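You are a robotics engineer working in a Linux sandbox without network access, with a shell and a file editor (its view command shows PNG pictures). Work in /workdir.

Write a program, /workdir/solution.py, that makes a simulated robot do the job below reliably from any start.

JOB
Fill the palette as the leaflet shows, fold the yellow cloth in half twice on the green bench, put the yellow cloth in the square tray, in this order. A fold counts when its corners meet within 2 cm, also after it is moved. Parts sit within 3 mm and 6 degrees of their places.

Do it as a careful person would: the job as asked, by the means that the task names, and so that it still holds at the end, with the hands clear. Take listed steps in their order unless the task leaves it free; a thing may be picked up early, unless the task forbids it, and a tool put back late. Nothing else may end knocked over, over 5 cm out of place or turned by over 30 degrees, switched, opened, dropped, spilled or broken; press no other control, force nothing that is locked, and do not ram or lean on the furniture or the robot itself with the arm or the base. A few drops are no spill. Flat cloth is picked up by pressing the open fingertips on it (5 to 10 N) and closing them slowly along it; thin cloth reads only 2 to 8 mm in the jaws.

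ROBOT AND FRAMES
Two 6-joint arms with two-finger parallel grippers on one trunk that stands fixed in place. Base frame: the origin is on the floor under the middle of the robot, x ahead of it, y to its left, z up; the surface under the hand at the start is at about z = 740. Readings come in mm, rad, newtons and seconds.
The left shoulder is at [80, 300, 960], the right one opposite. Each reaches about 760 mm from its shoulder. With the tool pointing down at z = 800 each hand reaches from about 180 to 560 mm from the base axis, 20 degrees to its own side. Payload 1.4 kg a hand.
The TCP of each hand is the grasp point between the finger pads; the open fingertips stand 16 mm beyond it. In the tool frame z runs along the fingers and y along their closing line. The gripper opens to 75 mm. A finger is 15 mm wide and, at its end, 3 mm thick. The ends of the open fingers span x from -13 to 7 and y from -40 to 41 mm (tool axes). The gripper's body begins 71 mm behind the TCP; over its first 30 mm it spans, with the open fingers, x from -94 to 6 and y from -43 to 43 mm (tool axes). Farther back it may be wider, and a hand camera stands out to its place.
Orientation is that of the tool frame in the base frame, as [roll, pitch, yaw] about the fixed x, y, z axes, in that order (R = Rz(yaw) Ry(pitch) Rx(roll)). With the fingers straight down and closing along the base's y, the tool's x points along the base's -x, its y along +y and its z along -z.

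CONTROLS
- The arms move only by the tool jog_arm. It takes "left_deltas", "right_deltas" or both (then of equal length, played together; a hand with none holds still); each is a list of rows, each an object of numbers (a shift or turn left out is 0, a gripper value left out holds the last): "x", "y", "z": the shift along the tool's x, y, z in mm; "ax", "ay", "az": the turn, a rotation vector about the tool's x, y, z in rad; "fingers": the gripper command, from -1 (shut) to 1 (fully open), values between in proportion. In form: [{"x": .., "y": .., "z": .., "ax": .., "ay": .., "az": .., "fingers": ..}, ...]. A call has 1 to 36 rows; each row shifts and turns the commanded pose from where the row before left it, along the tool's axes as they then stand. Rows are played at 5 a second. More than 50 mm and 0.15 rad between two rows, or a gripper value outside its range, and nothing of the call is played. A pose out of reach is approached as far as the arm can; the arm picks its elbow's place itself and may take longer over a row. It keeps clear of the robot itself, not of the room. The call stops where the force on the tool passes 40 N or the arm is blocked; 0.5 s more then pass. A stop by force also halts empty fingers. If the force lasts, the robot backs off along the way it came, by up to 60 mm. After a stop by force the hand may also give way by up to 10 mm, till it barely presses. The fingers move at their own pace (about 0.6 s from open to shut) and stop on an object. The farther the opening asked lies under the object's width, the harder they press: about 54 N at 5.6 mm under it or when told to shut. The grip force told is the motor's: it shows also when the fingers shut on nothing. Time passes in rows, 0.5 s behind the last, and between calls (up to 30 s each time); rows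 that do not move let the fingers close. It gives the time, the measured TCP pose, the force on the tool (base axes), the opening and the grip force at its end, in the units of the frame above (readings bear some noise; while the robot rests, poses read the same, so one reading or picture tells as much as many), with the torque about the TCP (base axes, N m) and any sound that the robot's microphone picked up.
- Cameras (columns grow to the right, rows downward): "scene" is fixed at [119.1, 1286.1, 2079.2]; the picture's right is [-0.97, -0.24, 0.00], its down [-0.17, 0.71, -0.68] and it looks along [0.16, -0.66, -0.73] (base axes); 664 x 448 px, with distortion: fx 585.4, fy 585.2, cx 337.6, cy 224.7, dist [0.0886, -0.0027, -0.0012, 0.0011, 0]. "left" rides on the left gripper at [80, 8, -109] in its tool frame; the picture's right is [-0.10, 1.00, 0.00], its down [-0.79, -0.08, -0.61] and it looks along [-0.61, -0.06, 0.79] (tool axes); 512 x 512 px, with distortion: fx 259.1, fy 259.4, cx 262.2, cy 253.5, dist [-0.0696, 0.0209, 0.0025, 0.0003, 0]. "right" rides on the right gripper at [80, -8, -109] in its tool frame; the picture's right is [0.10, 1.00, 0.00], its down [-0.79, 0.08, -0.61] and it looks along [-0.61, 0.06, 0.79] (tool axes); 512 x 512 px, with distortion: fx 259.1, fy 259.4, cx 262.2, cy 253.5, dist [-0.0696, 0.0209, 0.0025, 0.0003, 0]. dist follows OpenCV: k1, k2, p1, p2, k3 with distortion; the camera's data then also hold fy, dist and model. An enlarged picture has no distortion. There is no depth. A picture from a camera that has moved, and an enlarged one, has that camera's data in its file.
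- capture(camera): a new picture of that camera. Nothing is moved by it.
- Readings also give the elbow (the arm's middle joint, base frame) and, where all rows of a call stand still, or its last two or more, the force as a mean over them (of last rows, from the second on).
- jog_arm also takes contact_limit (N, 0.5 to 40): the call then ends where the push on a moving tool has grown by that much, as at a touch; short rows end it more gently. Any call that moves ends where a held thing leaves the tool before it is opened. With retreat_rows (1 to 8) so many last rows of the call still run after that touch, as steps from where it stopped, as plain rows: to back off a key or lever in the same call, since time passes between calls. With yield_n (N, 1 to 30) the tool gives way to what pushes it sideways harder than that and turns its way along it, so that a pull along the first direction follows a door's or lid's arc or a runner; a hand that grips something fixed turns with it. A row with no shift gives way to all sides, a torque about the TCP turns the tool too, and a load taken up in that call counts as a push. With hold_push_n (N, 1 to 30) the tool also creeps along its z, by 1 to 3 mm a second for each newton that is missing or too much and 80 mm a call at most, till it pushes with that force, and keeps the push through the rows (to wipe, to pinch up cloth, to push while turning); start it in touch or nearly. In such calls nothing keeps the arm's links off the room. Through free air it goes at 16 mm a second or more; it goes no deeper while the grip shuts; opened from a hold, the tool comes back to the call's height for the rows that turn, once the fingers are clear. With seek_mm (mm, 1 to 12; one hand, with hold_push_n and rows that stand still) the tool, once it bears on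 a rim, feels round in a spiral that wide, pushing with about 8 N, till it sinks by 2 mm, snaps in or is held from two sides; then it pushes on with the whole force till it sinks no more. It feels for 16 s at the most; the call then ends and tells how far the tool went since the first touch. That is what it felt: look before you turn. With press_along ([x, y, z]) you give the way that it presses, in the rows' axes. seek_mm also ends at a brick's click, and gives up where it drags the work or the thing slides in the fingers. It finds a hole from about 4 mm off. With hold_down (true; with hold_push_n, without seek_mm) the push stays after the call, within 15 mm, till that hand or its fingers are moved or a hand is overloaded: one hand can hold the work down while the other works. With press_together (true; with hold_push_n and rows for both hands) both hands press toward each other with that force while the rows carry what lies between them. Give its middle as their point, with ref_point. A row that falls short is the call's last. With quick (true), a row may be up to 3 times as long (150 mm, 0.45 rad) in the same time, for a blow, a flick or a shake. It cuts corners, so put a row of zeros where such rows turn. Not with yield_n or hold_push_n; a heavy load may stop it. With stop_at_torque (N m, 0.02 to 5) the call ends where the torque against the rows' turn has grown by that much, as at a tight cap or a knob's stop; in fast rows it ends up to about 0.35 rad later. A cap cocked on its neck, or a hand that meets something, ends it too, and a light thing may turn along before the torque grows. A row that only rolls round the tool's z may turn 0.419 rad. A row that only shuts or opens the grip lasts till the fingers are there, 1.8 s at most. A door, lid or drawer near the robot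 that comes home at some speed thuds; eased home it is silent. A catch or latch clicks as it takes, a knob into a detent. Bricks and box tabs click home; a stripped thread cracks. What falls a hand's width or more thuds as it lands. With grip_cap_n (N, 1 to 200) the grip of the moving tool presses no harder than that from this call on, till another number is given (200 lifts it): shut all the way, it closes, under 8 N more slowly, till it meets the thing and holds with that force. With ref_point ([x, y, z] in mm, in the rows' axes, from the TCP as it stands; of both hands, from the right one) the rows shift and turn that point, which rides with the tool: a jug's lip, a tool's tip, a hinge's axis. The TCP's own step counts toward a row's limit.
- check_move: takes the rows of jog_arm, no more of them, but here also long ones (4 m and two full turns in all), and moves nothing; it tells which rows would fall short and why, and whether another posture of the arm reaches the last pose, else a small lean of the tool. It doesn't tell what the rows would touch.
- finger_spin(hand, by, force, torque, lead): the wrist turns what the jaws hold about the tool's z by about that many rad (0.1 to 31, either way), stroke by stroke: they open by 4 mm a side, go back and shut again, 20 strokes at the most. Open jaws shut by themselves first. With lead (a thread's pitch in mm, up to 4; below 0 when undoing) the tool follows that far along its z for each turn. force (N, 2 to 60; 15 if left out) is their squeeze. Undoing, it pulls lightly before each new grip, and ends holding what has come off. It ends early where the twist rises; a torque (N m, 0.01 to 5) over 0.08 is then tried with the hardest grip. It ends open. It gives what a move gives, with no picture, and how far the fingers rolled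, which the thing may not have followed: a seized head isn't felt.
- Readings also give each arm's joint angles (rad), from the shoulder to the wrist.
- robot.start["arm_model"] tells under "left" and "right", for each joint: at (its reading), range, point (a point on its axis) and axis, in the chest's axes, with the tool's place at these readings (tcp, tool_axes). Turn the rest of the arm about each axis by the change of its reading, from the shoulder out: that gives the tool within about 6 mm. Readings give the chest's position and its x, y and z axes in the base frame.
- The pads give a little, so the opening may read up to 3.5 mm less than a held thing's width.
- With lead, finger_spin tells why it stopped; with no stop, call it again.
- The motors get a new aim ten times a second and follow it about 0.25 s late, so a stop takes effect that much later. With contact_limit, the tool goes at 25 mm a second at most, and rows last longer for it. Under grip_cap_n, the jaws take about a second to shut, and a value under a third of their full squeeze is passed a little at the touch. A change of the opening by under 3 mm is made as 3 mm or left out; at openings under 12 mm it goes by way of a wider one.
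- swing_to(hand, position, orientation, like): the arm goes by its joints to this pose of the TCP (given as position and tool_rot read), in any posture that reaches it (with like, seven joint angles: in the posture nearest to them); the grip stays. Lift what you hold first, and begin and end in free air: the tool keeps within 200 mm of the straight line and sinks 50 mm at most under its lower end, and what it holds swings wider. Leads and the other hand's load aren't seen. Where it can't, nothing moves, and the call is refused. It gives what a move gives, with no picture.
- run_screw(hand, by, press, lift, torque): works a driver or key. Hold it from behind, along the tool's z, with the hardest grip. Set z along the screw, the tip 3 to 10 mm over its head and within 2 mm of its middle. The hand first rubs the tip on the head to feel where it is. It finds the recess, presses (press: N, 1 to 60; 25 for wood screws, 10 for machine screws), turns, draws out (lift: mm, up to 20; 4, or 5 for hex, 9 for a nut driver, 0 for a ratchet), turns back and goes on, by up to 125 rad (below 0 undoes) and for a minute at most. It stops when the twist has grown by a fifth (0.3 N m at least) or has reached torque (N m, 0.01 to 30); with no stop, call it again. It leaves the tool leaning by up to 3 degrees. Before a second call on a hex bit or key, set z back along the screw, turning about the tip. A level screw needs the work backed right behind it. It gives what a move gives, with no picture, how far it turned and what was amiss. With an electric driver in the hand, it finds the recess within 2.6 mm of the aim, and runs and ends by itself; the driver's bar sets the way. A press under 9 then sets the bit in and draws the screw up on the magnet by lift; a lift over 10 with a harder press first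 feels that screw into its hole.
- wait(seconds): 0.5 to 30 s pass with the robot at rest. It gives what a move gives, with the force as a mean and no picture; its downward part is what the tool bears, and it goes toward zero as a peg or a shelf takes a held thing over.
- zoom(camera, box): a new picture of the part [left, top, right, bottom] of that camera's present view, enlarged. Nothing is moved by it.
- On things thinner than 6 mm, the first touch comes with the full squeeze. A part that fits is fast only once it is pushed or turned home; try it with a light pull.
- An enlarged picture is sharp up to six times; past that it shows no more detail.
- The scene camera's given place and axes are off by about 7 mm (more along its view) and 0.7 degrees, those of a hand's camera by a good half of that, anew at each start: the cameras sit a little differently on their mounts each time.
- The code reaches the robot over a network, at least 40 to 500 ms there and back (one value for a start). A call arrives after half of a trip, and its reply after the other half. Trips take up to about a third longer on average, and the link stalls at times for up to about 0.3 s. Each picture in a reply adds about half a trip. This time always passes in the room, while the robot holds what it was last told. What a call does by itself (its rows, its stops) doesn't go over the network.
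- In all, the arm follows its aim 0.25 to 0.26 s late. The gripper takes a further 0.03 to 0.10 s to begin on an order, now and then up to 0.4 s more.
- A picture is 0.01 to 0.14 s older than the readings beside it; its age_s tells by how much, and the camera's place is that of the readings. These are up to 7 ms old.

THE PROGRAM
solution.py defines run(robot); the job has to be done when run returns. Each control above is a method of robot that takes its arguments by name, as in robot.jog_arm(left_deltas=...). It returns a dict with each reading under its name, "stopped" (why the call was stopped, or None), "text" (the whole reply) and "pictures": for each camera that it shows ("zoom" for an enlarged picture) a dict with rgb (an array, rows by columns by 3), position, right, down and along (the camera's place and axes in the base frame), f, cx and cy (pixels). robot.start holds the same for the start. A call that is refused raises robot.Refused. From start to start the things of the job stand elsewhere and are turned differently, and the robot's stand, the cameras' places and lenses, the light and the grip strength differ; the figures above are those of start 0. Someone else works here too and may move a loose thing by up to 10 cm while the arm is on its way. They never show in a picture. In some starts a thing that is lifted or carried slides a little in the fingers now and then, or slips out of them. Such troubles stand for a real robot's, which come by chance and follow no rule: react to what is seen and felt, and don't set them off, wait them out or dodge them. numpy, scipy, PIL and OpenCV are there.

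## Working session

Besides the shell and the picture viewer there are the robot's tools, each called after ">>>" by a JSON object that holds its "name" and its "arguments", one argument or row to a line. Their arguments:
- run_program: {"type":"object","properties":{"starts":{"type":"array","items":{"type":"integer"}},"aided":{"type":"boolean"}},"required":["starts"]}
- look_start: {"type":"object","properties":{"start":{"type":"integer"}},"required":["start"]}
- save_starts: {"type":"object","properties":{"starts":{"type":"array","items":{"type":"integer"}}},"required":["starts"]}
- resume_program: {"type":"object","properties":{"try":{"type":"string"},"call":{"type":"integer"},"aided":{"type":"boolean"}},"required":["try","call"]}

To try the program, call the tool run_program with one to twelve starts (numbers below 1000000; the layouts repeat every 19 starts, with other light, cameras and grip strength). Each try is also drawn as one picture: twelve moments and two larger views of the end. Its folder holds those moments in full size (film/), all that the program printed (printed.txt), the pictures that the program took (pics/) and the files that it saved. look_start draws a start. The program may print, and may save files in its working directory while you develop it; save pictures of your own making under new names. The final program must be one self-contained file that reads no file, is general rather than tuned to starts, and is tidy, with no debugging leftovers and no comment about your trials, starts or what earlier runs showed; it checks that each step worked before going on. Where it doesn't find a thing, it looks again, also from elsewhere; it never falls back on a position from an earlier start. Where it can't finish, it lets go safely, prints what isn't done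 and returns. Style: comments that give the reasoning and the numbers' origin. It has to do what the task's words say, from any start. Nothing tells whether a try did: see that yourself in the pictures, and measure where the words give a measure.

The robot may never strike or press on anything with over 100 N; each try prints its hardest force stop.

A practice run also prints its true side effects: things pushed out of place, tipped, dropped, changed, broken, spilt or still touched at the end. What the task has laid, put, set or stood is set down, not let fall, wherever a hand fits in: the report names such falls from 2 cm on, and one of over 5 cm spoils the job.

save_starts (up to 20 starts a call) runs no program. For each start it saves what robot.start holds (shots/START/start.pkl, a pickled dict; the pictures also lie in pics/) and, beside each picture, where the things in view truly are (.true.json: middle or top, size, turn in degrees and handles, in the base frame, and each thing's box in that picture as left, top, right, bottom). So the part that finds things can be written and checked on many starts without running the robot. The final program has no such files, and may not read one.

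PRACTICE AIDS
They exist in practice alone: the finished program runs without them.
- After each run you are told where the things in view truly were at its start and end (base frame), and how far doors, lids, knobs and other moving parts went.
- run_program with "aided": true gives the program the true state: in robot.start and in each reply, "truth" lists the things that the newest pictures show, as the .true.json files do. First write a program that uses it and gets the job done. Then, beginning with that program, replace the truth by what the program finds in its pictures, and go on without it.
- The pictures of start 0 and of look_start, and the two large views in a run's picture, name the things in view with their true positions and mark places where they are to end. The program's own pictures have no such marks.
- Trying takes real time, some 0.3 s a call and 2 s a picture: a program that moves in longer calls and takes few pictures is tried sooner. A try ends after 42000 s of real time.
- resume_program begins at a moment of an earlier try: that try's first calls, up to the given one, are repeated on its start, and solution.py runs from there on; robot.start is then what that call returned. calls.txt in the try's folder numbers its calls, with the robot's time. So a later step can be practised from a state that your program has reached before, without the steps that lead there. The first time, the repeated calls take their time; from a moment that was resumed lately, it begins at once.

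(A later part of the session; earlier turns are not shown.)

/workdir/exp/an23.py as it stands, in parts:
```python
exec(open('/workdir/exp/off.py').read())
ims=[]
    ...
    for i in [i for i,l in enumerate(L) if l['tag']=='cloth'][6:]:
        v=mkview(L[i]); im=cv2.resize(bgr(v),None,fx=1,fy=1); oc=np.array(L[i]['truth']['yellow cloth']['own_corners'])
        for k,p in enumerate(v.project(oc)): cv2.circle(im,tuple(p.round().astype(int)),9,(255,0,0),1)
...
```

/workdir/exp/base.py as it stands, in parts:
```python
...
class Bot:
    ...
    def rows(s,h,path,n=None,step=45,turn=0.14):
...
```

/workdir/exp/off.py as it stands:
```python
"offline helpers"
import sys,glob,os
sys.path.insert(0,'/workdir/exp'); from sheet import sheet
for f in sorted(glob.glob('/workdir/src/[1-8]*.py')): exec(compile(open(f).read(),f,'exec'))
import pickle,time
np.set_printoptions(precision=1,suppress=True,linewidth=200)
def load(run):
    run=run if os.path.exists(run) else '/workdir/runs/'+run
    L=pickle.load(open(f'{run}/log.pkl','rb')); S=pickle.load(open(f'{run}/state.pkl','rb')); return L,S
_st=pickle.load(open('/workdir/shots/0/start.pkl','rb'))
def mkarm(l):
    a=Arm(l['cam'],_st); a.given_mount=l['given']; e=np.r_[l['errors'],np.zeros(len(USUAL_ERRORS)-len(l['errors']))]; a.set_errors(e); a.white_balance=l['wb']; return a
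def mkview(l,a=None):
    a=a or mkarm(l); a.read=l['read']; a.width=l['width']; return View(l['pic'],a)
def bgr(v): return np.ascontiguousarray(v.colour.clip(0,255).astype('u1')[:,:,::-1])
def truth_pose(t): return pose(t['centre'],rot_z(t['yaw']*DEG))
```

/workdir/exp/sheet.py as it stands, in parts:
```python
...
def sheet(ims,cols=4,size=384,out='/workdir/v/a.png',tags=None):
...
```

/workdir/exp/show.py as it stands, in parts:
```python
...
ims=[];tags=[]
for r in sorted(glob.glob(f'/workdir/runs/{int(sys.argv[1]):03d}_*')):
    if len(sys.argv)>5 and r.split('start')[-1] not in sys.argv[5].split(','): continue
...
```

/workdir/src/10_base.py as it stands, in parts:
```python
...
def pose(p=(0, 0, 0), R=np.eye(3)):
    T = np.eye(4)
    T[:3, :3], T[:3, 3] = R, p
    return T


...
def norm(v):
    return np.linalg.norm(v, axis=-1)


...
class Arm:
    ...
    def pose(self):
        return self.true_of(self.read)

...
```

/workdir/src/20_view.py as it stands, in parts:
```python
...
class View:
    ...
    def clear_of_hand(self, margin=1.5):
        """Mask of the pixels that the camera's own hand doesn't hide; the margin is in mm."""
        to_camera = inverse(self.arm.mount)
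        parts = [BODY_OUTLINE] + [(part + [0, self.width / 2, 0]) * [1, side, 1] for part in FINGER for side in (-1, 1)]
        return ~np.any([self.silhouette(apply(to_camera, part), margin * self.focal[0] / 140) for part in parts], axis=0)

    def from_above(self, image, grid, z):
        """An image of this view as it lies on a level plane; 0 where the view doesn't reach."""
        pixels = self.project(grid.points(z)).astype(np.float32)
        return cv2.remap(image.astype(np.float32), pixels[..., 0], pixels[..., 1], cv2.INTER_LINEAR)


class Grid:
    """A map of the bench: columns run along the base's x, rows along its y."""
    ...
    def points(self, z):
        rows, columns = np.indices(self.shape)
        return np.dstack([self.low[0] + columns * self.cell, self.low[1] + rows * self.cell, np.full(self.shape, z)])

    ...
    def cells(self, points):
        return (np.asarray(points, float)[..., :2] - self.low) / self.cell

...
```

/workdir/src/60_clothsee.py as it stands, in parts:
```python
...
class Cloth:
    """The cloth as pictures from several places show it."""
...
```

>>> {"name": "run_program", "arguments": {
  "starts": [0,2,3,9,10,13,16,17],
  "aided": true
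}}

```text
start 0: the program ran to its end; ended at 181 s after 151 calls; force stops 0; side effects: quay tray was pushed out of place; picture: runs/018_start0/film.png
truly, at the start (base frame, mm): china palette middle [254.0, 324.0, 748.0], turned -87.0 degrees; yellow paint pan middle [501.0, 333.0, 749.0], turned 176.0 degrees; orange paint pan middle [309.0, 170.0, 749.0], turned 100.0 degrees; red paint pan middle [450.0, 298.0, 758.0], turned 0.0 degrees; purple paint pan middle [443.0, 368.0, 758.0], turned 105.0 degrees; blue paint pan middle [463.0, 200.0, 755.0], turned -171.0 degrees; green paint pan middle [395.0, 299.0, 758.0], turned 86.0 degrees; brown paint pan middle [467.0, 443.0, 758.0], turned 19.0 degrees; black paint pan middle [366.0, 158.0, 749.0], turned -22.0 degrees; yellow cloth middle [393.0, 13.0, 759.0], its own corners [[321.0, 6.0, 741.0], [405.0, -57.0, 741.0], [456.0, -59.0, 741.0], [457.0, 156.0, 741.0]], 27% lying open; green bench top [550.0, 250.0, 740.0], turned -90.0 degrees; square tray top [305.0, -291.0, 745.0], turned -82.0 degrees; pan board middle [415.0, 330.0, 744.0], turned -90.0 degrees; square tray middle [305.0, -291.0, 755.0], turned -82.0 degrees
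truly, at the end (base frame, mm): china palette middle [254.0, 324.0, 748.0], turned -87.0 degrees; yellow paint pan middle [501.0, 333.0, 749.0], turned 176.0 degrees; orange paint pan middle [309.0, 170.0, 749.0], turned 100.0 degrees; red paint pan middle [450.0, 298.0, 758.0], turned 0.0 degrees; purple paint pan middle [443.0, 368.0, 758.0], turned 105.0 degrees; blue paint pan middle [463.0, 200.0, 755.0], turned -171.0 degrees; green paint pan middle [395.0, 299.0, 758.0], turned 86.0 degrees; brown paint pan middle [467.0, 443.0, 758.0], turned 19.0 degrees; black paint pan middle [366.0, 158.0, 749.0], turned -22.0 degrees; yellow cloth middle [408.0, -23.0, 743.0], its own corners [[255.0, 122.0, 742.0], [310.0, -144.0, 741.0], [566.0, -122.0, 741.0], [538.0, 129.0, 748.0]], 88% lying open; green bench top [550.0, 250.0, 740.0], turned -90.0 degrees; square tray top [306.0, -353.0, 745.0], turned -83.0 degrees; square tray middle [306.0, -353.0, 755.0], turned -83.0 degrees; pan board middle [415.0, 330.0, 744.0], turned -90.0 degrees; palette leaflet middle [728.0, 270.0, 873.0], turned -108.0 degrees
rounds 3 False
real 1076 180.8

start 2: the program ran to its end; ended at 252 s after 166 calls; force stops 0; side effects: quay tray was pushed out of place; picture: runs/018_start2/film.png
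truly, at the start (base frame, mm): china palette middle [308.0, 375.0, 748.0], turned -95.0 degrees; yellow paint pan middle [577.0, 383.0, 749.0], turned 132.0 degrees; orange paint pan middle [397.0, 215.0, 749.0], turned -163.0 degrees; red paint pan middle [500.0, 348.0, 758.0], turned 0.0 degrees; purple paint pan middle [479.0, 419.0, 758.0], turned -91.0 degrees; blue paint pan middle [472.0, 226.0, 749.0], turned -121.0 degrees; green paint pan middle [441.0, 356.0, 758.0], turned 65.0 degrees; brown paint pan middle [548.0, 498.0, 754.0], turned 169.0 degrees; black paint pan middle [314.0, 205.0, 749.0], turned 27.0 degrees; yellow cloth middle [431.0, 45.0, 760.0], its own corners [[369.0, 46.0, 741.0], [443.0, -25.0, 741.0], [477.0, -25.0, 741.0], [461.0, 190.0, 741.0]], 28% lying open; green bench top [600.0, 300.0, 740.0], turned -90.0 degrees; square tray top [325.0, -214.0, 745.0], turned -85.0 degrees; square tray middle [325.0, -214.0, 755.0], turned -85.0 degrees; pan board middle [465.0, 380.0, 744.0], turned -90.0 degrees
truly, at the end (base frame, mm): china palette middle [308.0, 375.0, 748.0], turned -95.0 degrees; yellow paint pan middle [577.0, 383.0, 749.0], turned 132.0 degrees; orange paint pan middle [397.0, 215.0, 749.0], turned -163.0 degrees; red paint pan middle [500.0, 348.0, 758.0], turned 0.0 degrees; purple paint pan middle [479.0, 419.0, 758.0], turned -91.0 degrees; blue paint pan middle [472.0, 226.0, 749.0], turned -121.0 degrees; green paint pan middle [441.0, 356.0, 758.0], turned 65.0 degrees; brown paint pan middle [548.0, 498.0, 754.0], turned 169.0 degrees; black paint pan middle [314.0, 205.0, 749.0], turned 27.0 degrees; yellow cloth middle [477.0, 4.0, 750.0], its own corners [[331.0, -106.0, 754.0], [524.0, -146.0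, 763.0], [413.0, 96.0, 748.0], [447.0, 103.0, 755.0]], 48% lying open; green bench top [600.0, 300.0, 740.0], turned -90.0 degrees; square tray top [325.0, -298.0, 745.0], turned -86.0 degrees; square tray middle [325.0, -298.0, 755.0], turned -86.0 degrees; pan board middle [465.0, 380.0, 744.0], turned -90.0 degrees; palette leaflet middle [785.0, 270.0, 873.0], turned -69.0 degrees
rounds 3 False
real 1703 251.0

start 3: the program ran to its end; ended at 187 s after 154 calls; force stops 0; side effects: quay tray was pushed out of place; picture: runs/018_start3/film.png
truly, at the start (base frame, mm): china palette middle [309.0, 355.0, 748.0], turned -91.0 degrees; yellow paint pan middle [500.0, 411.0, 758.0], turned -90.0 degrees; orange paint pan middle [378.0, 204.0, 749.0], turned 113.0 degrees; red paint pan middle [500.0, 348.0, 758.0], turned 0.0 degrees; purple paint pan middle [437.0, 459.0, 758.0], turned -100.0 degrees; blue paint pan middle [539.0, 290.0, 757.0], turned 59.0 degrees; green paint pan middle [430.0, 411.0, 758.0], turned 0.0 degrees; brown paint pan middle [524.0, 524.0, 753.0], turned -38.0 degrees; black paint pan middle [412.0, 355.0, 758.0], turned -69.0 degrees; yellow cloth middle [451.0, 120.0, 758.0], its own corners [[390.0, 145.0, 741.0], [445.0, 54.0, 741.0], [492.0, 32.0, 741.0], [565.0, 212.0, 741.0]], 25% lying open; green bench top [600.0, 300.0, 740.0], turned -90.0 degrees; square tray top [329.0, -214.0, 745.0], turned -93.0 degrees; pan board middle [465.0, 380.0, 744.0], turned -90.0 degrees; square tray middle [329.0, -214.0, 755.0], turned -93.0 degrees
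truly, at the end (base frame, mm): china palette middle [309.0, 355.0, 748.0], turned -91.0 degrees; yellow paint pan middle [500.0, 411.0, 758.0], turned -90.0 degrees; orange paint pan middle [378.0, 204.0, 749.0], turned 113.0 degrees; red paint pan middle [500.0, 348.0, 758.0], turned 0.0 degrees; purple paint pan middle [437.0, 459.0, 758.0], turned -100.0 degrees; blue paint pan middle [539.0, 290.0, 757.0], turned 59.0 degrees; green paint pan middle [430.0, 411.0, 758.0], turned 0.0 degrees; brown paint pan middle [524.0, 524.0, 753.0], turned -38.0 degrees; black paint pan middle [412.0, 355.0, 758.0], turned -69.0 degrees; yellow cloth middle [451.0, 4.0, 747.0], its own corners [[492.0, 158.0, 744.0], [476.0, -86.0, 741.0], [384.0, -140.0, 742.0], [346.0, 136.0, 741.0]], 57% lying open; green bench top [600.0, 300.0, 740.0], turned -90.0 degrees; square tray top [329.0, -298.0, 745.0], turned -93.0 degrees; square tray middle [329.0, -298.0, 755.0], turned -93.0 degrees; pan board middle [465.0, 380.0, 744.0], turned -90.0 degrees; palette leaflet middle [746.0, 364.0, 873.0], turned -96.0 degrees
rounds 3 False
real 1164 185.8

start 9: the program ran to its end; ended at 156 s after 115 calls; force stops 0; side effects: quay tray was pushed out of place; picture: runs/018_start9/film.png
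truly, at the start (base frame, mm): china palette middle [354.0, 339.0, 748.0], turned -90.0 degrees; yellow paint pan middle [645.0, 393.0, 749.0], turned -19.0 degrees; orange paint pan middle [433.0, 200.0, 749.0], turned -57.0 degrees; red paint pan middle [541.0, 381.0, 758.0], turned -19.0 degrees; purple paint pan middle [480.0, 474.0, 758.0], turned -90.0 degrees; blue paint pan middle [550.0, 285.0, 758.0], turned -90.0 degrees; green paint pan middle [502.0, 204.0, 749.0], turned -137.0 degrees; brown paint pan middle [569.0, 480.0, 758.0], turned -53.0 degrees; black paint pan middle [480.0, 348.0, 758.0], turned -90.0 degrees; yellow cloth middle [432.0, 95.0, 759.0], its own corners [[364.0, 108.0, 741.0], [425.0, 18.0, 741.0], [474.0, 13.0, 741.0], [548.0, 186.0, 743.0]], 24% lying open; green bench top [650.0, 300.0, 740.0], turned -90.0 degrees; square tray top [395.0, -236.0, 745.0], turned -99.0 degrees; pan board middle [515.0, 380.0, 744.0], turned -90.0 degrees; square tray middle [395.0, -236.0, 755.0], turned -99.0 degrees
truly, at the end (base frame, mm): china palette middle [354.0, 339.0, 748.0], turned -90.0 degrees; yellow paint pan middle [645.0, 393.0, 749.0], turned -19.0 degrees; orange paint pan middle [433.0, 200.0, 749.0], turned -57.0 degrees; red paint pan middle [541.0, 381.0, 758.0], turned -19.0 degrees; purple paint pan middle [480.0, 474.0, 758.0], turned -90.0 degrees; blue paint pan middle [550.0, 285.0, 758.0], turned -90.0 degrees; green paint pan middle [502.0, 204.0, 749.0], turned -137.0 degrees; brown paint pan middle [569.0, 480.0, 758.0], turned -53.0 degrees; black paint pan middle [480.0, 348.0, 758.0], turned -90.0 degrees; yellow cloth middle [412.0, -11.0, 744.0], its own corners [[236.0, 125.0, 742.0], [334.0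, -151.0, 741.0], [537.0, -148.0, 741.0], [545.0, 131.0, 741.0]], 86% lying open; green bench top [650.0, 300.0, 740.0], turned -90.0 degrees; square tray top [396.0, -307.0, 745.0], turned -99.0 degrees; square tray middle [396.0, -307.0, 755.0], turned -99.0 degrees; pan board middle [515.0, 380.0, 744.0], turned -90.0 degrees
rounds 3 False
real 694 155.9

start 10: the program ran to its end; ended at 188 s after 159 calls; force stops 0; side effects: quay tray was pushed out of place; picture: runs/018_start10/film.png
truly, at the start (base frame, mm): china palette middle [360.0, 318.0, 748.0], turned -90.0 degrees; yellow paint pan middle [613.0, 333.0, 753.0], turned -176.0 degrees; orange paint pan middle [447.0, 168.0, 749.0], turned -30.0 degrees; red paint pan middle [640.0, 296.0, 749.0], turned 178.0 degrees; purple paint pan middle [573.0, 380.0, 758.0], turned 86.0 degrees; blue paint pan middle [591.0, 165.0, 749.0], turned -60.0 degrees; green paint pan middle [516.0, 146.0, 749.0], turned 19.0 degrees; brown paint pan middle [479.0, 460.0, 755.0], turned 32.0 degrees; black paint pan middle [474.0, 332.0, 758.0], turned -102.0 degrees; yellow cloth middle [508.0, -8.0, 766.0], its own corners [[425.0, -3.0, 741.0], [488.0, -82.0, 741.0], [539.0, -84.0, 741.0], [587.0, 113.0, 741.0]], 24% lying open; green bench top [650.0, 250.0, 740.0], turned -90.0 degrees; square tray top [422.0, -273.0, 745.0], turned -86.0 degrees; square tray middle [422.0, -273.0, 755.0], turned -86.0 degrees
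truly, at the end (base frame, mm): china palette middle [360.0, 318.0, 748.0], turned -90.0 degrees; yellow paint pan middle [613.0, 333.0, 753.0], turned -176.0 degrees; orange paint pan middle [447.0, 168.0, 749.0], turned -30.0 degrees; red paint pan middle [640.0, 296.0, 749.0], turned 178.0 degrees; purple paint pan middle [573.0, 380.0, 758.0], turned 86.0 degrees; blue paint pan middle [591.0, 165.0, 749.0], turned -60.0 degrees; green paint pan middle [516.0, 146.0, 749.0], turned 19.0 degrees; brown paint pan middle [479.0, 460.0, 755.0], turned 32.0 degrees; black paint pan middle [474.0, 332.0, 758.0], turned -102.0 degrees; yellow cloth middle [410.0, -43.0, 745.0], its own corners [[253.0, 98.0, 741.0], [313.0, -182.0, 742.0], [550.0, -193.0, 754.0], [552.0, 94.0, 741.0]], 84% lying open; green bench top [650.0, 250.0, 740.0], turned -90.0 degrees; square tray top [427.0, -351.0, 745.0], turned -87.0 degrees; square tray middle [427.0, -351.0, 755.0], turned -87.0 degrees; pan board middle [515.0, 330.0, 744.0], turned -90.0 degrees
rounds 3 False
real 1013 187.0

start 13: the program ran to its end; ended at 179 s after 161 calls; force stops 0; side effects: quay tray was pushed out of place; picture: runs/018_start13/film.png
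truly, at the start (base frame, mm): china palette middle [255.0, 420.0, 748.0], turned -90.0 degrees; yellow paint pan middle [546.0, 397.0, 749.0], turned -39.0 degrees; orange paint pan middle [370.0, 258.0, 749.0], turned -64.0 degrees; red paint pan middle [481.0, 353.0, 758.0], turned 84.0 degrees; purple paint pan middle [380.0, 524.0, 758.0], turned -90.0 degrees; blue paint pan middle [437.0, 274.0, 749.0], turned 174.0 degrees; green paint pan middle [389.0, 447.0, 758.0], turned 32.0 degrees; brown paint pan middle [450.0, 524.0, 758.0], turned -90.0 degrees; black paint pan middle [306.0, 261.0, 749.0], turned 117.0 degrees; yellow cloth middle [414.0, 134.0, 762.0], its own corners [[350.0, 165.0, 741.0], [386.0, 59.0, 741.0], [440.0, 40.0, 741.0], [502.0, 245.0, 741.0]], 27% lying open; green bench top [550.0, 350.0, 740.0], turned -90.0 degrees; square tray top [283.0, -150.0, 745.0], turned -87.0 degrees; square tray middle [283.0, -150.0, 755.0], turned -87.0 degrees; pan board middle [415.0, 430.0, 744.0], turned -90.0 degrees
truly, at the end (base frame, mm): china palette middle [255.0, 420.0, 748.0], turned -90.0 degrees; yellow paint pan middle [546.0, 397.0, 749.0], turned -39.0 degrees; orange paint pan middle [370.0, 258.0, 749.0], turned -64.0 degrees; red paint pan middle [481.0, 353.0, 758.0], turned 84.0 degrees; purple paint pan middle [380.0, 524.0, 758.0], turned -90.0 degrees; blue paint pan middle [437.0, 274.0, 749.0], turned 174.0 degrees; green paint pan middle [389.0, 447.0, 758.0], turned 32.0 degrees; brown paint pan middle [450.0, 524.0, 758.0], turned -90.0 degrees; black paint pan middle [306.0, 261.0, 749.0], turned 117.0 degrees; yellow cloth middle [418.0, 7.0, 746.0], its own corners [[514.0, -124.0, 743.0], [258.0, -125.0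, 741.0], [350.0, 161.0, 741.0], [529.0, 146.0, 748.0]], 69% lying open; green bench top [550.0, 350.0, 740.0], turned -90.0 degrees; square tray top [285.0, -279.0, 745.0], turned -88.0 degrees; square tray middle [285.0, -279.0, 755.0], turned -88.0 degrees; pan board middle [415.0, 430.0, 744.0], turned -90.0 degrees; palette leaflet middle [733.0, 390.0, 873.0], turned -86.0 degrees
rounds 3 False
real 999 178.1

start 16: the program ran to its end; ended at 227 s after 152 calls; force stops 0; side effects: quay tray was pushed out of place; picture: runs/018_start16/film.png
truly, at the start (base frame, mm): china palette middle [355.0, 309.0, 748.0], turned -91.0 degrees; yellow paint pan middle [643.0, 360.0, 749.0], turned 142.0 degrees; orange paint pan middle [454.0, 265.0, 758.0], turned -107.0 degrees; red paint pan middle [525.0, 361.0, 758.0], turned -42.0 degrees; purple paint pan middle [473.0, 458.0, 758.0], turned -123.0 degrees; blue paint pan middle [543.0, 240.0, 758.0], turned -95.0 degrees; green paint pan middle [520.0, 179.0, 749.0], turned 113.0 degrees; brown paint pan middle [563.0, 464.0, 755.0], turned 175.0 degrees; black paint pan middle [448.0, 165.0, 749.0], turned 49.0 degrees; yellow cloth middle [425.0, -11.0, 760.0], its own corners [[358.0, 8.0, 741.0], [421.0, -82.0, 741.0], [465.0, -92.0, 741.0], [516.0, 102.0, 744.0]], 23% lying open; green bench top [650.0, 250.0, 740.0], turned -90.0 degrees; square tray top [412.0, -235.0, 745.0], turned -93.0 degrees; pan board middle [516.0, 337.0, 744.0], turned -95.0 degrees; square tray middle [412.0, -235.0, 755.0], turned -93.0 degrees
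truly, at the end (base frame, mm): china palette middle [355.0, 309.0, 748.0], turned -91.0 degrees; yellow paint pan middle [643.0, 360.0, 749.0], turned 142.0 degrees; orange paint pan middle [454.0, 265.0, 758.0], turned -107.0 degrees; red paint pan middle [525.0, 361.0, 758.0], turned -42.0 degrees; purple paint pan middle [473.0, 458.0, 758.0], turned -123.0 degrees; blue paint pan middle [543.0, 240.0, 758.0], turned -95.0 degrees; green paint pan middle [520.0, 179.0, 749.0], turned 113.0 degrees; brown paint pan middle [563.0, 464.0, 755.0], turned 175.0 degrees; black paint pan middle [448.0, 165.0, 749.0], turned 49.0 degrees; yellow cloth middle [486.0, -30.0, 749.0], its own corners [[508.0, 92.0, 747.0], [512.0, -157.0, 743.0], [366.0, -174.0, 741.0], [413.0, 114.0, 741.0]], 52% lying open; green bench top [650.0, 250.0, 740.0], turned -90.0 degrees; square tray top [414.0, -334.0, 745.0], turned -93.0 degrees; square tray middle [414.0, -334.0, 755.0], turned -93.0 degrees; pan board middle [516.0, 337.0, 744.0], turned -95.0 degrees
rounds 3 False
real 1305 225.5

start 17: the program ran to its end; ended at 215 s after 163 calls; force stops 0; side effects: none; picture: runs/018_start17/film.png
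truly, at the start (base frame, mm): china palette middle [309.0, 359.0, 748.0], turned -91.0 degrees; yellow paint pan middle [580.0, 375.0, 749.0], turned -27.0 degrees; orange paint pan middle [412.0, 269.0, 758.0], turned -54.0 degrees; red paint pan middle [497.0, 315.0, 758.0], turned 63.0 degrees; purple paint pan middle [452.0, 475.0, 758.0], turned -3.0 degrees; blue paint pan middle [514.0, 245.0, 754.0], turned -35.0 degrees; green paint pan middle [430.0, 411.0, 758.0], turned 0.0 degrees; brown paint pan middle [518.0, 493.0, 758.0], turned 167.0 degrees; black paint pan middle [412.0, 319.0, 758.0], turned -81.0 degrees; yellow cloth middle [447.0, 95.0, 759.0], its own corners [[380.0, 107.0, 741.0], [446.0, 21.0, 741.0], [498.0, 16.0, 741.0], [501.0, 206.0, 755.0]], 24% lying open; green bench top [600.0, 300.0, 740.0], turned -90.0 degrees; square tray top [351.0, -249.0, 745.0], turned -79.0 degrees; pan board middle [465.0, 380.0, 744.0], turned -90.0 degrees; square tray middle [351.0, -249.0, 755.0], turned -79.0 degrees; palette leaflet middle [754.0, 392.0, 873.0], turned -83.0 degrees
truly, at the end (base frame, mm): china palette middle [309.0, 359.0, 748.0], turned -91.0 degrees; yellow paint pan middle [580.0, 375.0, 749.0], turned -27.0 degrees; orange paint pan middle [412.0, 269.0, 758.0], turned -54.0 degrees; red paint pan middle [497.0, 315.0, 758.0], turned 63.0 degrees; purple paint pan middle [452.0, 475.0, 758.0], turned -3.0 degrees; blue paint pan middle [514.0, 245.0, 754.0], turned -35.0 degrees; green paint pan middle [430.0, 411.0, 758.0], turned 0.0 degrees; brown paint pan middle [518.0, 493.0, 758.0], turned 167.0 degrees; black paint pan middle [412.0, 319.0, 758.0], turned -81.0 degrees; yellow cloth middle [418.0, 20.0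, 748.0], its own corners [[544.0, -106.0, 769.0], [532.0, 119.0, 766.0], [248.0, 149.0, 741.0], [325.0, -4.0, 743.0]], 64% lying open; green bench top [600.0, 300.0, 740.0], turned -90.0 degrees; square tray top [354.0, -291.0, 745.0], turned -80.0 degrees; square tray middle [354.0, -291.0, 755.0], turned -80.0 degrees; pan board middle [465.0, 380.0, 744.0], turned -90.0 degrees
rounds 3 False
real 1508 214.3
```

```bash
cd /workdir; for s in 0 3; do echo == $s; grep -v '^     \[' runs/018_start$s/notes.txt | cut -c1-190; done
```

```text
== 0
room [397.5 -33.5 740. ] -34 7 tray [ 301. -294.  745.]
room [397.5 -33.5 740. ] -34 -56 tray [ 301. -357.  745.]
SEEN [[321, 6, 741], [405, -57, 741], [456, -59, 741], [457, 156, 741]] d [ 51 105 150 202 215 219] 0.27 791.0
  area 0.29 True [257.4 148.5 257.4 148.5] call 40 log 16 t 35.8
PAIR [array([457.7, 156.6, 740. ]), array([457.7, -64.2, 740. ])] [6, 36]
  sight left [457.7 156.6 740. ] [-3.  -0.9  0. ] true [-0.7 -0.6  1. ]
  pinched left 2.1 [  1.8 -15.9   2.2]
  sight right [457.7 -64.2 740. ] [-3.2  5.   0. ] true [-1.7  5.2  1. ]
  pinched right 2.4 [-1.1 14.5  0.5]
  held [(2.1, array([-1.7,  1.4,  2.1])), (2.4, array([ 2.5, -3.1, 17.2]))]
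   stretch 112.0 110.5
   stretch 124.0 123.0
   stretch 136.0 131.1
   stretch 148.0 133.2
  hang [[200, 81, 754], [276, -143, 771], [230, -167, 1057], [223, 95, 1067]] d [237 262 291 314 383 393] 0.1 1073.0
SEEN [[225, 98, 741], [299, -154, 741], [555, -161, 741], [540, 106, 749]] d [256 263 268 315 355 420] 0.88 769.0
  area 0.91 True [294.2 315.3 294.2 315.3] call 70 log 22 t 76.5
PAIR [array([225. ,  96.7, 740. ]), array([541.5, 105.9, 740. ])] [47, 74]
  sight left [225.   96.7 740. ] [-1.9  2.8  0. ] true [0.  1.3 1. ]
  call 76 jog_arm None [('left hand out of reach, approached as far as the arm can', "row 2 (row 2: the arm would meet the robot's body; short by 4.0 mm and 0.0 rad)")]
  call 77 jog_arm None [('left hand out of reach, approached as far as the arm can', "row 1 (row 1: the arm would meet the robot's body; short by 0.0 mm and 0.0 rad)")]
  pinched left 38.1 [ 0.4 -1.1  4.6]
  sight right [541.5 105.9 740. ] [-0.3 16.9  0. ] true [-1.5  0.1  9. ]
  pinched right 1.4 [ 6.9 19.7  1.1]
  held [(1.0, array([-14.2,  -1.3,  12.8])), (1.0, array([ 1.9, -8.5,  5.8]))]
  call 88 jog_arm stopped in row 9 (right hand): the held thing left the tool; the commanded pose is now the measured one [('stopped in row 9 (right hand)', 'the held thing left the tool; th
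TROUBLE stopped in row 9 (right hand): the held thing left the tool; the commanded pose is now the measured one
SEEN [[248, 114, 743], [311, -147, 741], [565, -137, 741], [509, 95, 753]] d [239 254 262 269 313 404] 0.85 763.0
  area 0.90 True [305.4 310.6 305.4 310.6] call 97 log 28 t 111.7
PAIR [array([248.2, 115.8, 740. ]), array([515. ,  95.5, 740. ])] [46, 27]
  sight left [248.2 115.8 740. ] [-1.  1.  0.] true [-0.2 -1.8  3. ]
  pinched left 0.0 [  8.5 -12.7   3.9]
  sight right [515.   95.5 740. ] [ 8.7 17.7  0. ] true [-4.   4.5 13. ]
  pinched right 8.4 [15.6  0.3  1.8]
  held [(0.0, array([-2.5, 35.4, 33.5])), (8.0, array([-10.3,   4.7,   8.6]))]
TROUBLE the jaws didn't catch the cloth
SEEN [[250, 116, 742], [311, -147, 741], [566, -127, 741], [531, 114, 751]] d [244 256 270 281 341 399] 0.87 761.0
  area 0.93 True [305.6 317.4 305.6 317.4] call 123 log 34 t 145.6
PAIR [array([249.6, 116.1, 740. ]), array([535.9, 113.9, 740. ])] [43, 44]
  sight left [249.6 116.1 740. ] [0.1 2.4 0. ] true [ 0.4 -0.1  2. ]
  pinched left 1.8 [  6.4 -10.4   3.6]
  sight right [535.9 113.9 740. ] None true [-8.9  5.1 13. ]
  pinched right 0.0 [10.6 18.1  1.6]
  call 141 jog_arm stopped in row 2 (left hand): the held thing left the tool; the commanded pose is now the measured one [('stopped in row 2 (left hand)', 'the held thing left the tool; the
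TROUBLE stopped in row 2 (left hand): the held thing left the tool; the commanded pose is now the measured one
SEEN [[255, 122, 742], [310, -144, 741], [566, -122, 741], [538, 129, 748]] d [253 257 272 283 356 395] 0.88 761.0
  area 0.93 True [309.4 316.  309.4 316. ] call 151 log 40 t 180.8
== 3
room [397.5  14.5 740. ] 14 74 tray [ 328. -219.  745.]
room [397.5   0.  740. ] 14 -7 tray [ 328. -300.  745.]
SEEN [[390, 145, 741], [445, 54, 741], [492, 32, 741], [565, 212, 741]] d [ 52 106 152 187 194 198] 0.25 791.0
  area 0.26 True [166.3 238.3 166.3 238.3] call 44 log 16 t 44.1
PAIR [array([401.6, 179.1, 740. ]), array([421.4,  11.7, 740. ])] [38, -18]
  sight left [401.6 179.1 740. ] [-0.6 -0.9  0. ] true [-11.6 -34.1   1. ]
  pinched left 2.3 [  5.  -15.7   7.6]
  sight right [421.4  11.7 740. ] None true [24.6 40.3  1. ]
  pinched right 2.7 [ 4.9 14.6  1.9]
  held [(2.3, array([ 9.5, 11.8, 31.1])), (2.7, array([-26. ,  34. ,  20.9]))]
   stretch 112.0 107.6
   stretch 124.0 118.9
   stretch 136.0 128.5
   stretch 148.0 135.3
  hang [[211, 139, 1040], [239, -127, 979], [246, -165, 869], [263, 115, 835]] d [117 213 274 283 283 351] 0.17 1066.0
SEEN [[506, 147, 741], [480, -87, 741], [386, -148, 741], [341, 156, 741]] d [112 165 235 280 307 318] 0.55 773.0
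  area 0.59 True [295.3 222.  295.3 222. ] call 75 log 22 t 92.0
PAIR [array([342.5, 156.5, 740. ]), array([ 388.5, -150.4,  740. ])] [36, -14]
  sight left [342.5 156.5 740. ] [ 0.8 -0.1  0. ] true [-1.5 -0.5  1. ]
  pinched left 1.9 [  7.2 -13.6   3.2]
  sight right [ 388.5 -150.4  740. ] [-2.8  3.2  0. ] true [-3.5  3.4  1. ]
  pinched right 1.1 [ 4.  15.2  0.3]
  call 90 jog_arm stopped in row 2 (right hand): the held thing left the tool; the commanded pose is now the measured one [('stopped in row 2 (right hand)', 'the held thing left the tool; th
TROUBLE stopped in row 2 (right hand): the held thing left the tool; the commanded pose is now the measured one
SEEN [[501, 150, 744], [477, -88, 741], [385, -142, 744], [343, 148, 741]] d [107 158 239 271 293 314] 0.57 774.0
  area 0.62 True [293.1 242.1 293.1 242.1] call 99 log 28 t 121.7
PAIR [array([346.4, 147.8, 740. ]), array([ 387.3, -144.1,  740. ])] [40, -18]
  sight left [346.4 147.8 740. ] [0.5 0.7 0. ] true [-3.4  0.2  1. ]
  pinched left 2.7 [ 6.5 -9.9  3.1]
  sight right [ 387.3 -144.1  740. ] [-2.3  3.5  0. ] true [-3.3  2.1  4. ]
  pinched right 0.0 [ 3.2 13.3  0.3]
  held [(2.7, array([ 3.6,  7.7, 25.5])), (0.0, array([ -0.7, -36.2,  22.3]))]
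TROUBLE the jaws didn't catch the cloth
SEEN [[496, 154, 744], [476, -88, 741], [384, -141, 743], [343, 145, 741]] d [106 153 243 268 289 316] 0.58 774.0
  area 0.62 True [293.9 241.6 293.9 241.6] call 126 log 34 t 152.5
PAIR [array([346. , 144.9, 740. ]), array([ 385.9, -142.3,  740. ])] [41, -19]
  sight left [346.  144.9 740. ] [0.7 0.7 0. ] true [-3.   0.1  1. ]
  pinched left 2.7 [  8.6 -11.5   3. ]
  sight right [ 385.9 -142.3  740. ] [-2.7  2.2  0. ] true [-2.9  1.3  1. ]
  pinched right 0.0 [ 6.5 15.   0.2]
  held [(2.7, array([ 5.9,  8.6, 26.3])), (0.0, array([ -0.8, -37.6,  23.6]))]
TROUBLE the jaws didn't catch the cloth
SEEN [[492, 158, 744], [476, -86, 741], [384, -140, 742], [346, 136, 741]] d [107 148 245 257 279 317] 0.57 774.0
  area 0.62 True [295.8 241.4 295.8 241.4] call 154 log 40 t 185.8
```

```bash
cd /workdir; cat > exp/rounds.py <<'E'
exec(open('/workdir/exp/off.py').read())
# rounds.py RUN [starts] [size]: mosaic of every see_cloth (4 views) with true corners and found corners
import re
ims=[];tags=[];rows=[]
for r in sorted(glob.glob(f'/workdir/runs/{int(sys.argv[1]):03d}_*'),key=lambda r:int(r.split('start')[-1].split('_')[0])):
    s=r.split('start')[-1]
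    if len(sys.argv)>2 and sys.argv[2]!='all' and s not in sys.argv[2].split(','): continue
    L,S=load(r); row=[]
    for n in map(int,re.findall(r' log (\d+) t',open(r+'/notes.txt').read())):
        A={l['cam']:mkarm(l) for l in L[n-4:n]}; vs=[mkview(l,A[l['cam']]) for l in L[n-4:n]]
        oc=np.array(L[n-1]['truth']['yellow cloth']['own_corners']); c=Cloth(vs); m=c.middle
        g=Grid(m[:2]-215,m[:2]+215,1.0); acc=np.zeros(g.shape+(3,)); w=np.zeros(g.shape)
        for v in vs:
            k=v.from_above(v.clear_of_hand(3),g,741)*np.exp(-norm(g.points(0)[...,:2]-v.pose[:2,3])/8)*1e12
            acc+=v.from_above(v.colour,g,741)*k[...,None]; w+=k
        im=np.ascontiguousarray((acc/np.maximum(w,1e-30)[...,None]).clip(0,255).astype('u1').transpose(1,0,2)[::-1,::-1,::-1])
        P=lambda p:tuple((430-g.cells(p)[::-1]).round().astype(int))
        for i,p in enumerate(oc): cv2.circle(im,P(p),8,(255,0,0),1); cv2.putText(im,str(i),P(p+[-25,-5,0]),0,.6,(255,0,0),2)
        for k in c.corners: cv2.circle(im,P(k.point),3,(0,0,255),-1); cv2.putText(im,'%.1f'%k.doubt,P(k.point+[6,14,0]),0,.55,(255,255,255),2)
        row.append((im,f's{s} {n} {L[n-1]["tag"]}'))
    rows.append(row)
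cols=max(map(len,rows))
for row in rows:
    for im,t in row+[(np.zeros((9,9,3),'u1'),'')]*(cols-len(row)): ims.append(im); tags.append(t)
sheet(ims,cols,int(sys.argv[3]) if len(sys.argv)>3 else 300,tags=tags)
E
python3 exp/rounds.py 18 all 250
```

```text
(no output)
```

View /workdir/v/a.png

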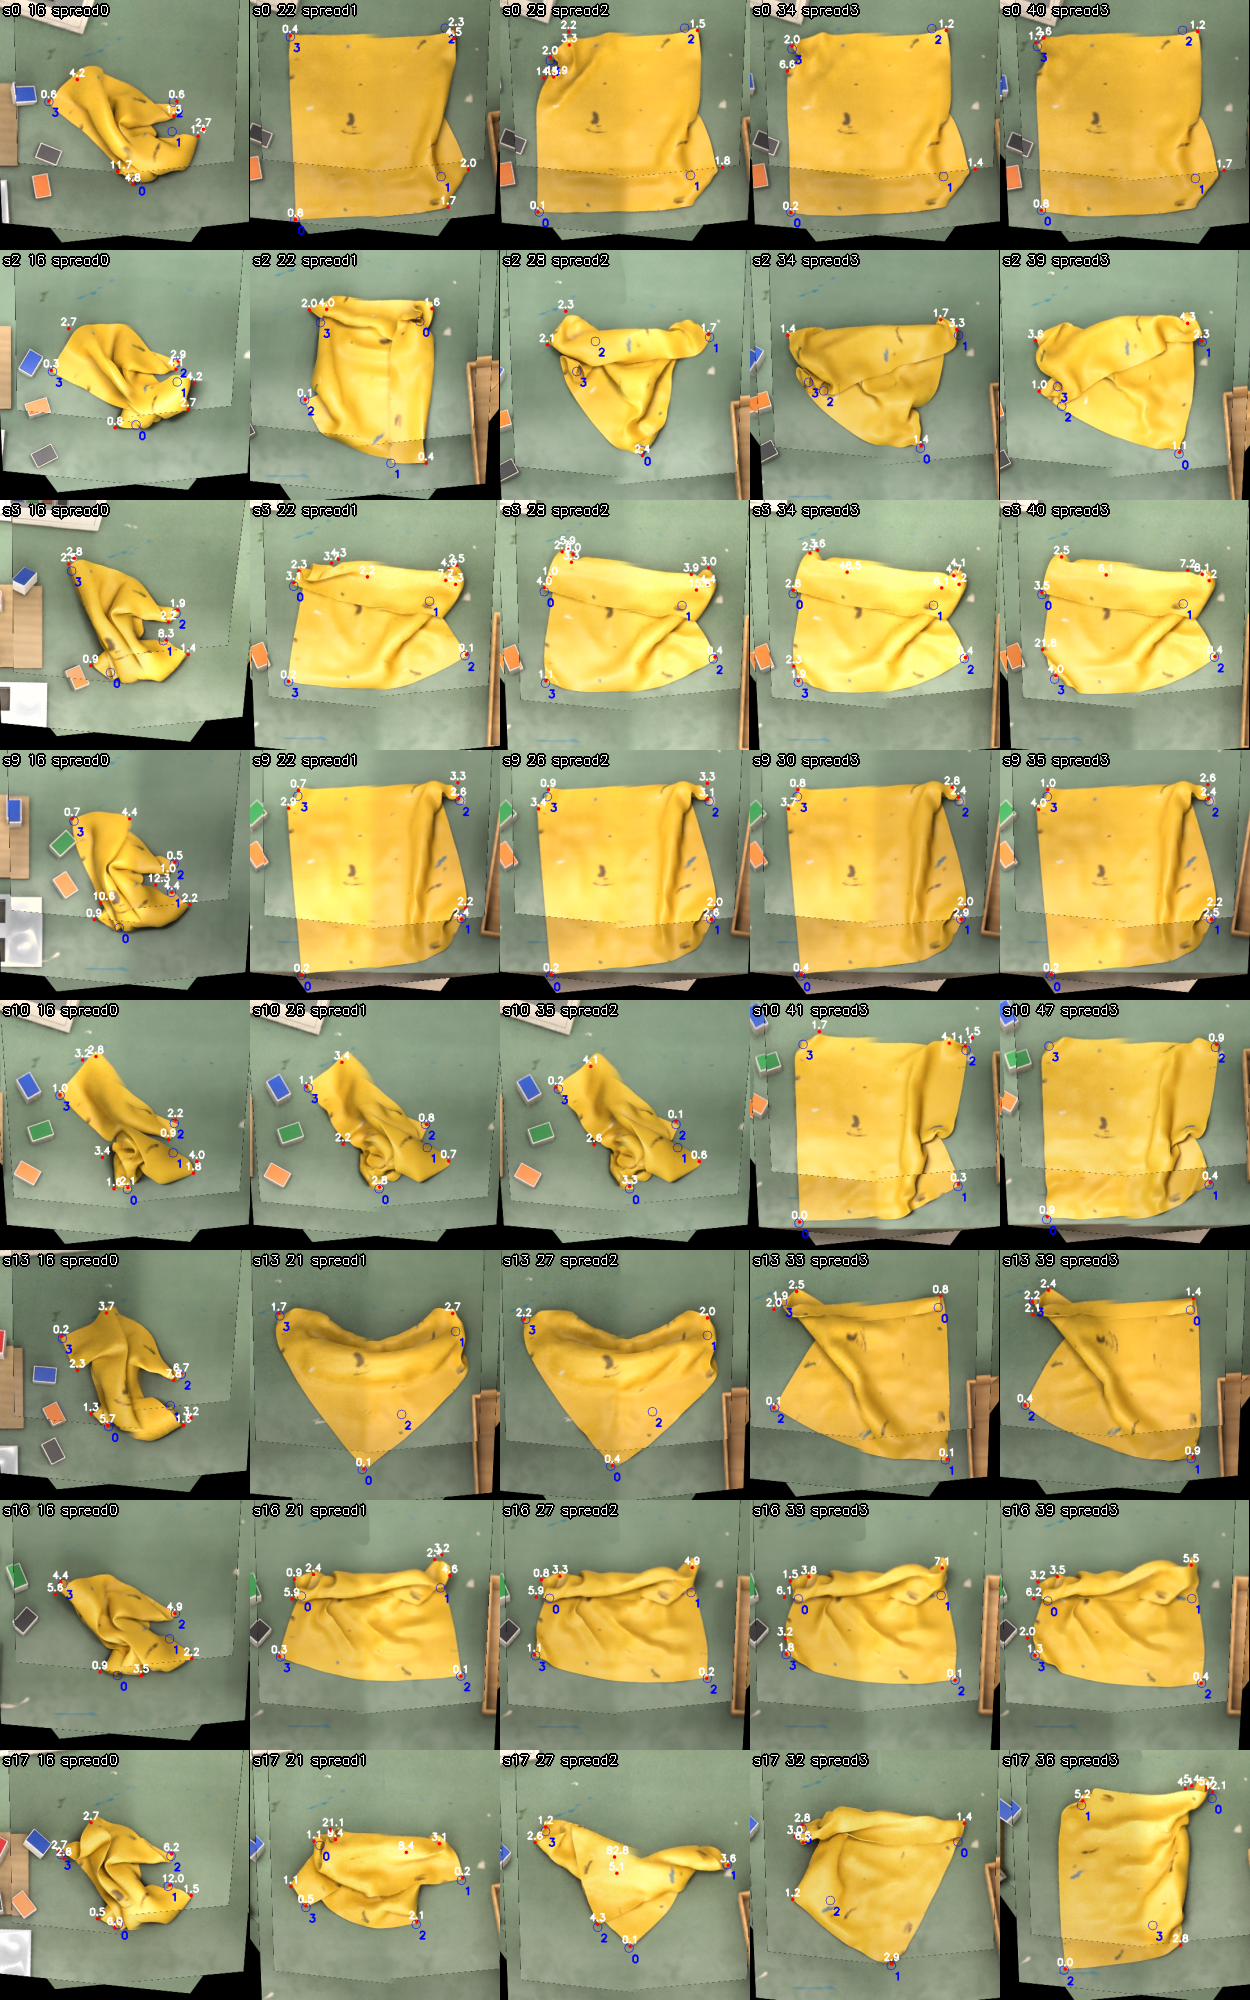

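```bash
cd /workdir; ls; wc -l src/*.py
```

```text
__pycache__
cal
exp
mk.sh
pics
runs
shots
solution.py
src
start0
v
  329 src/10_base.py
  163 src/20_view.py
  243 src/30_calib.py
  176 src/35_bench.py
  225 src/40_pans.py
  315 src/45_fill.py
   50 src/50_tray.py
  132 src/60_clothsee.py
  232 src/70_fold.py
 1865 total
```

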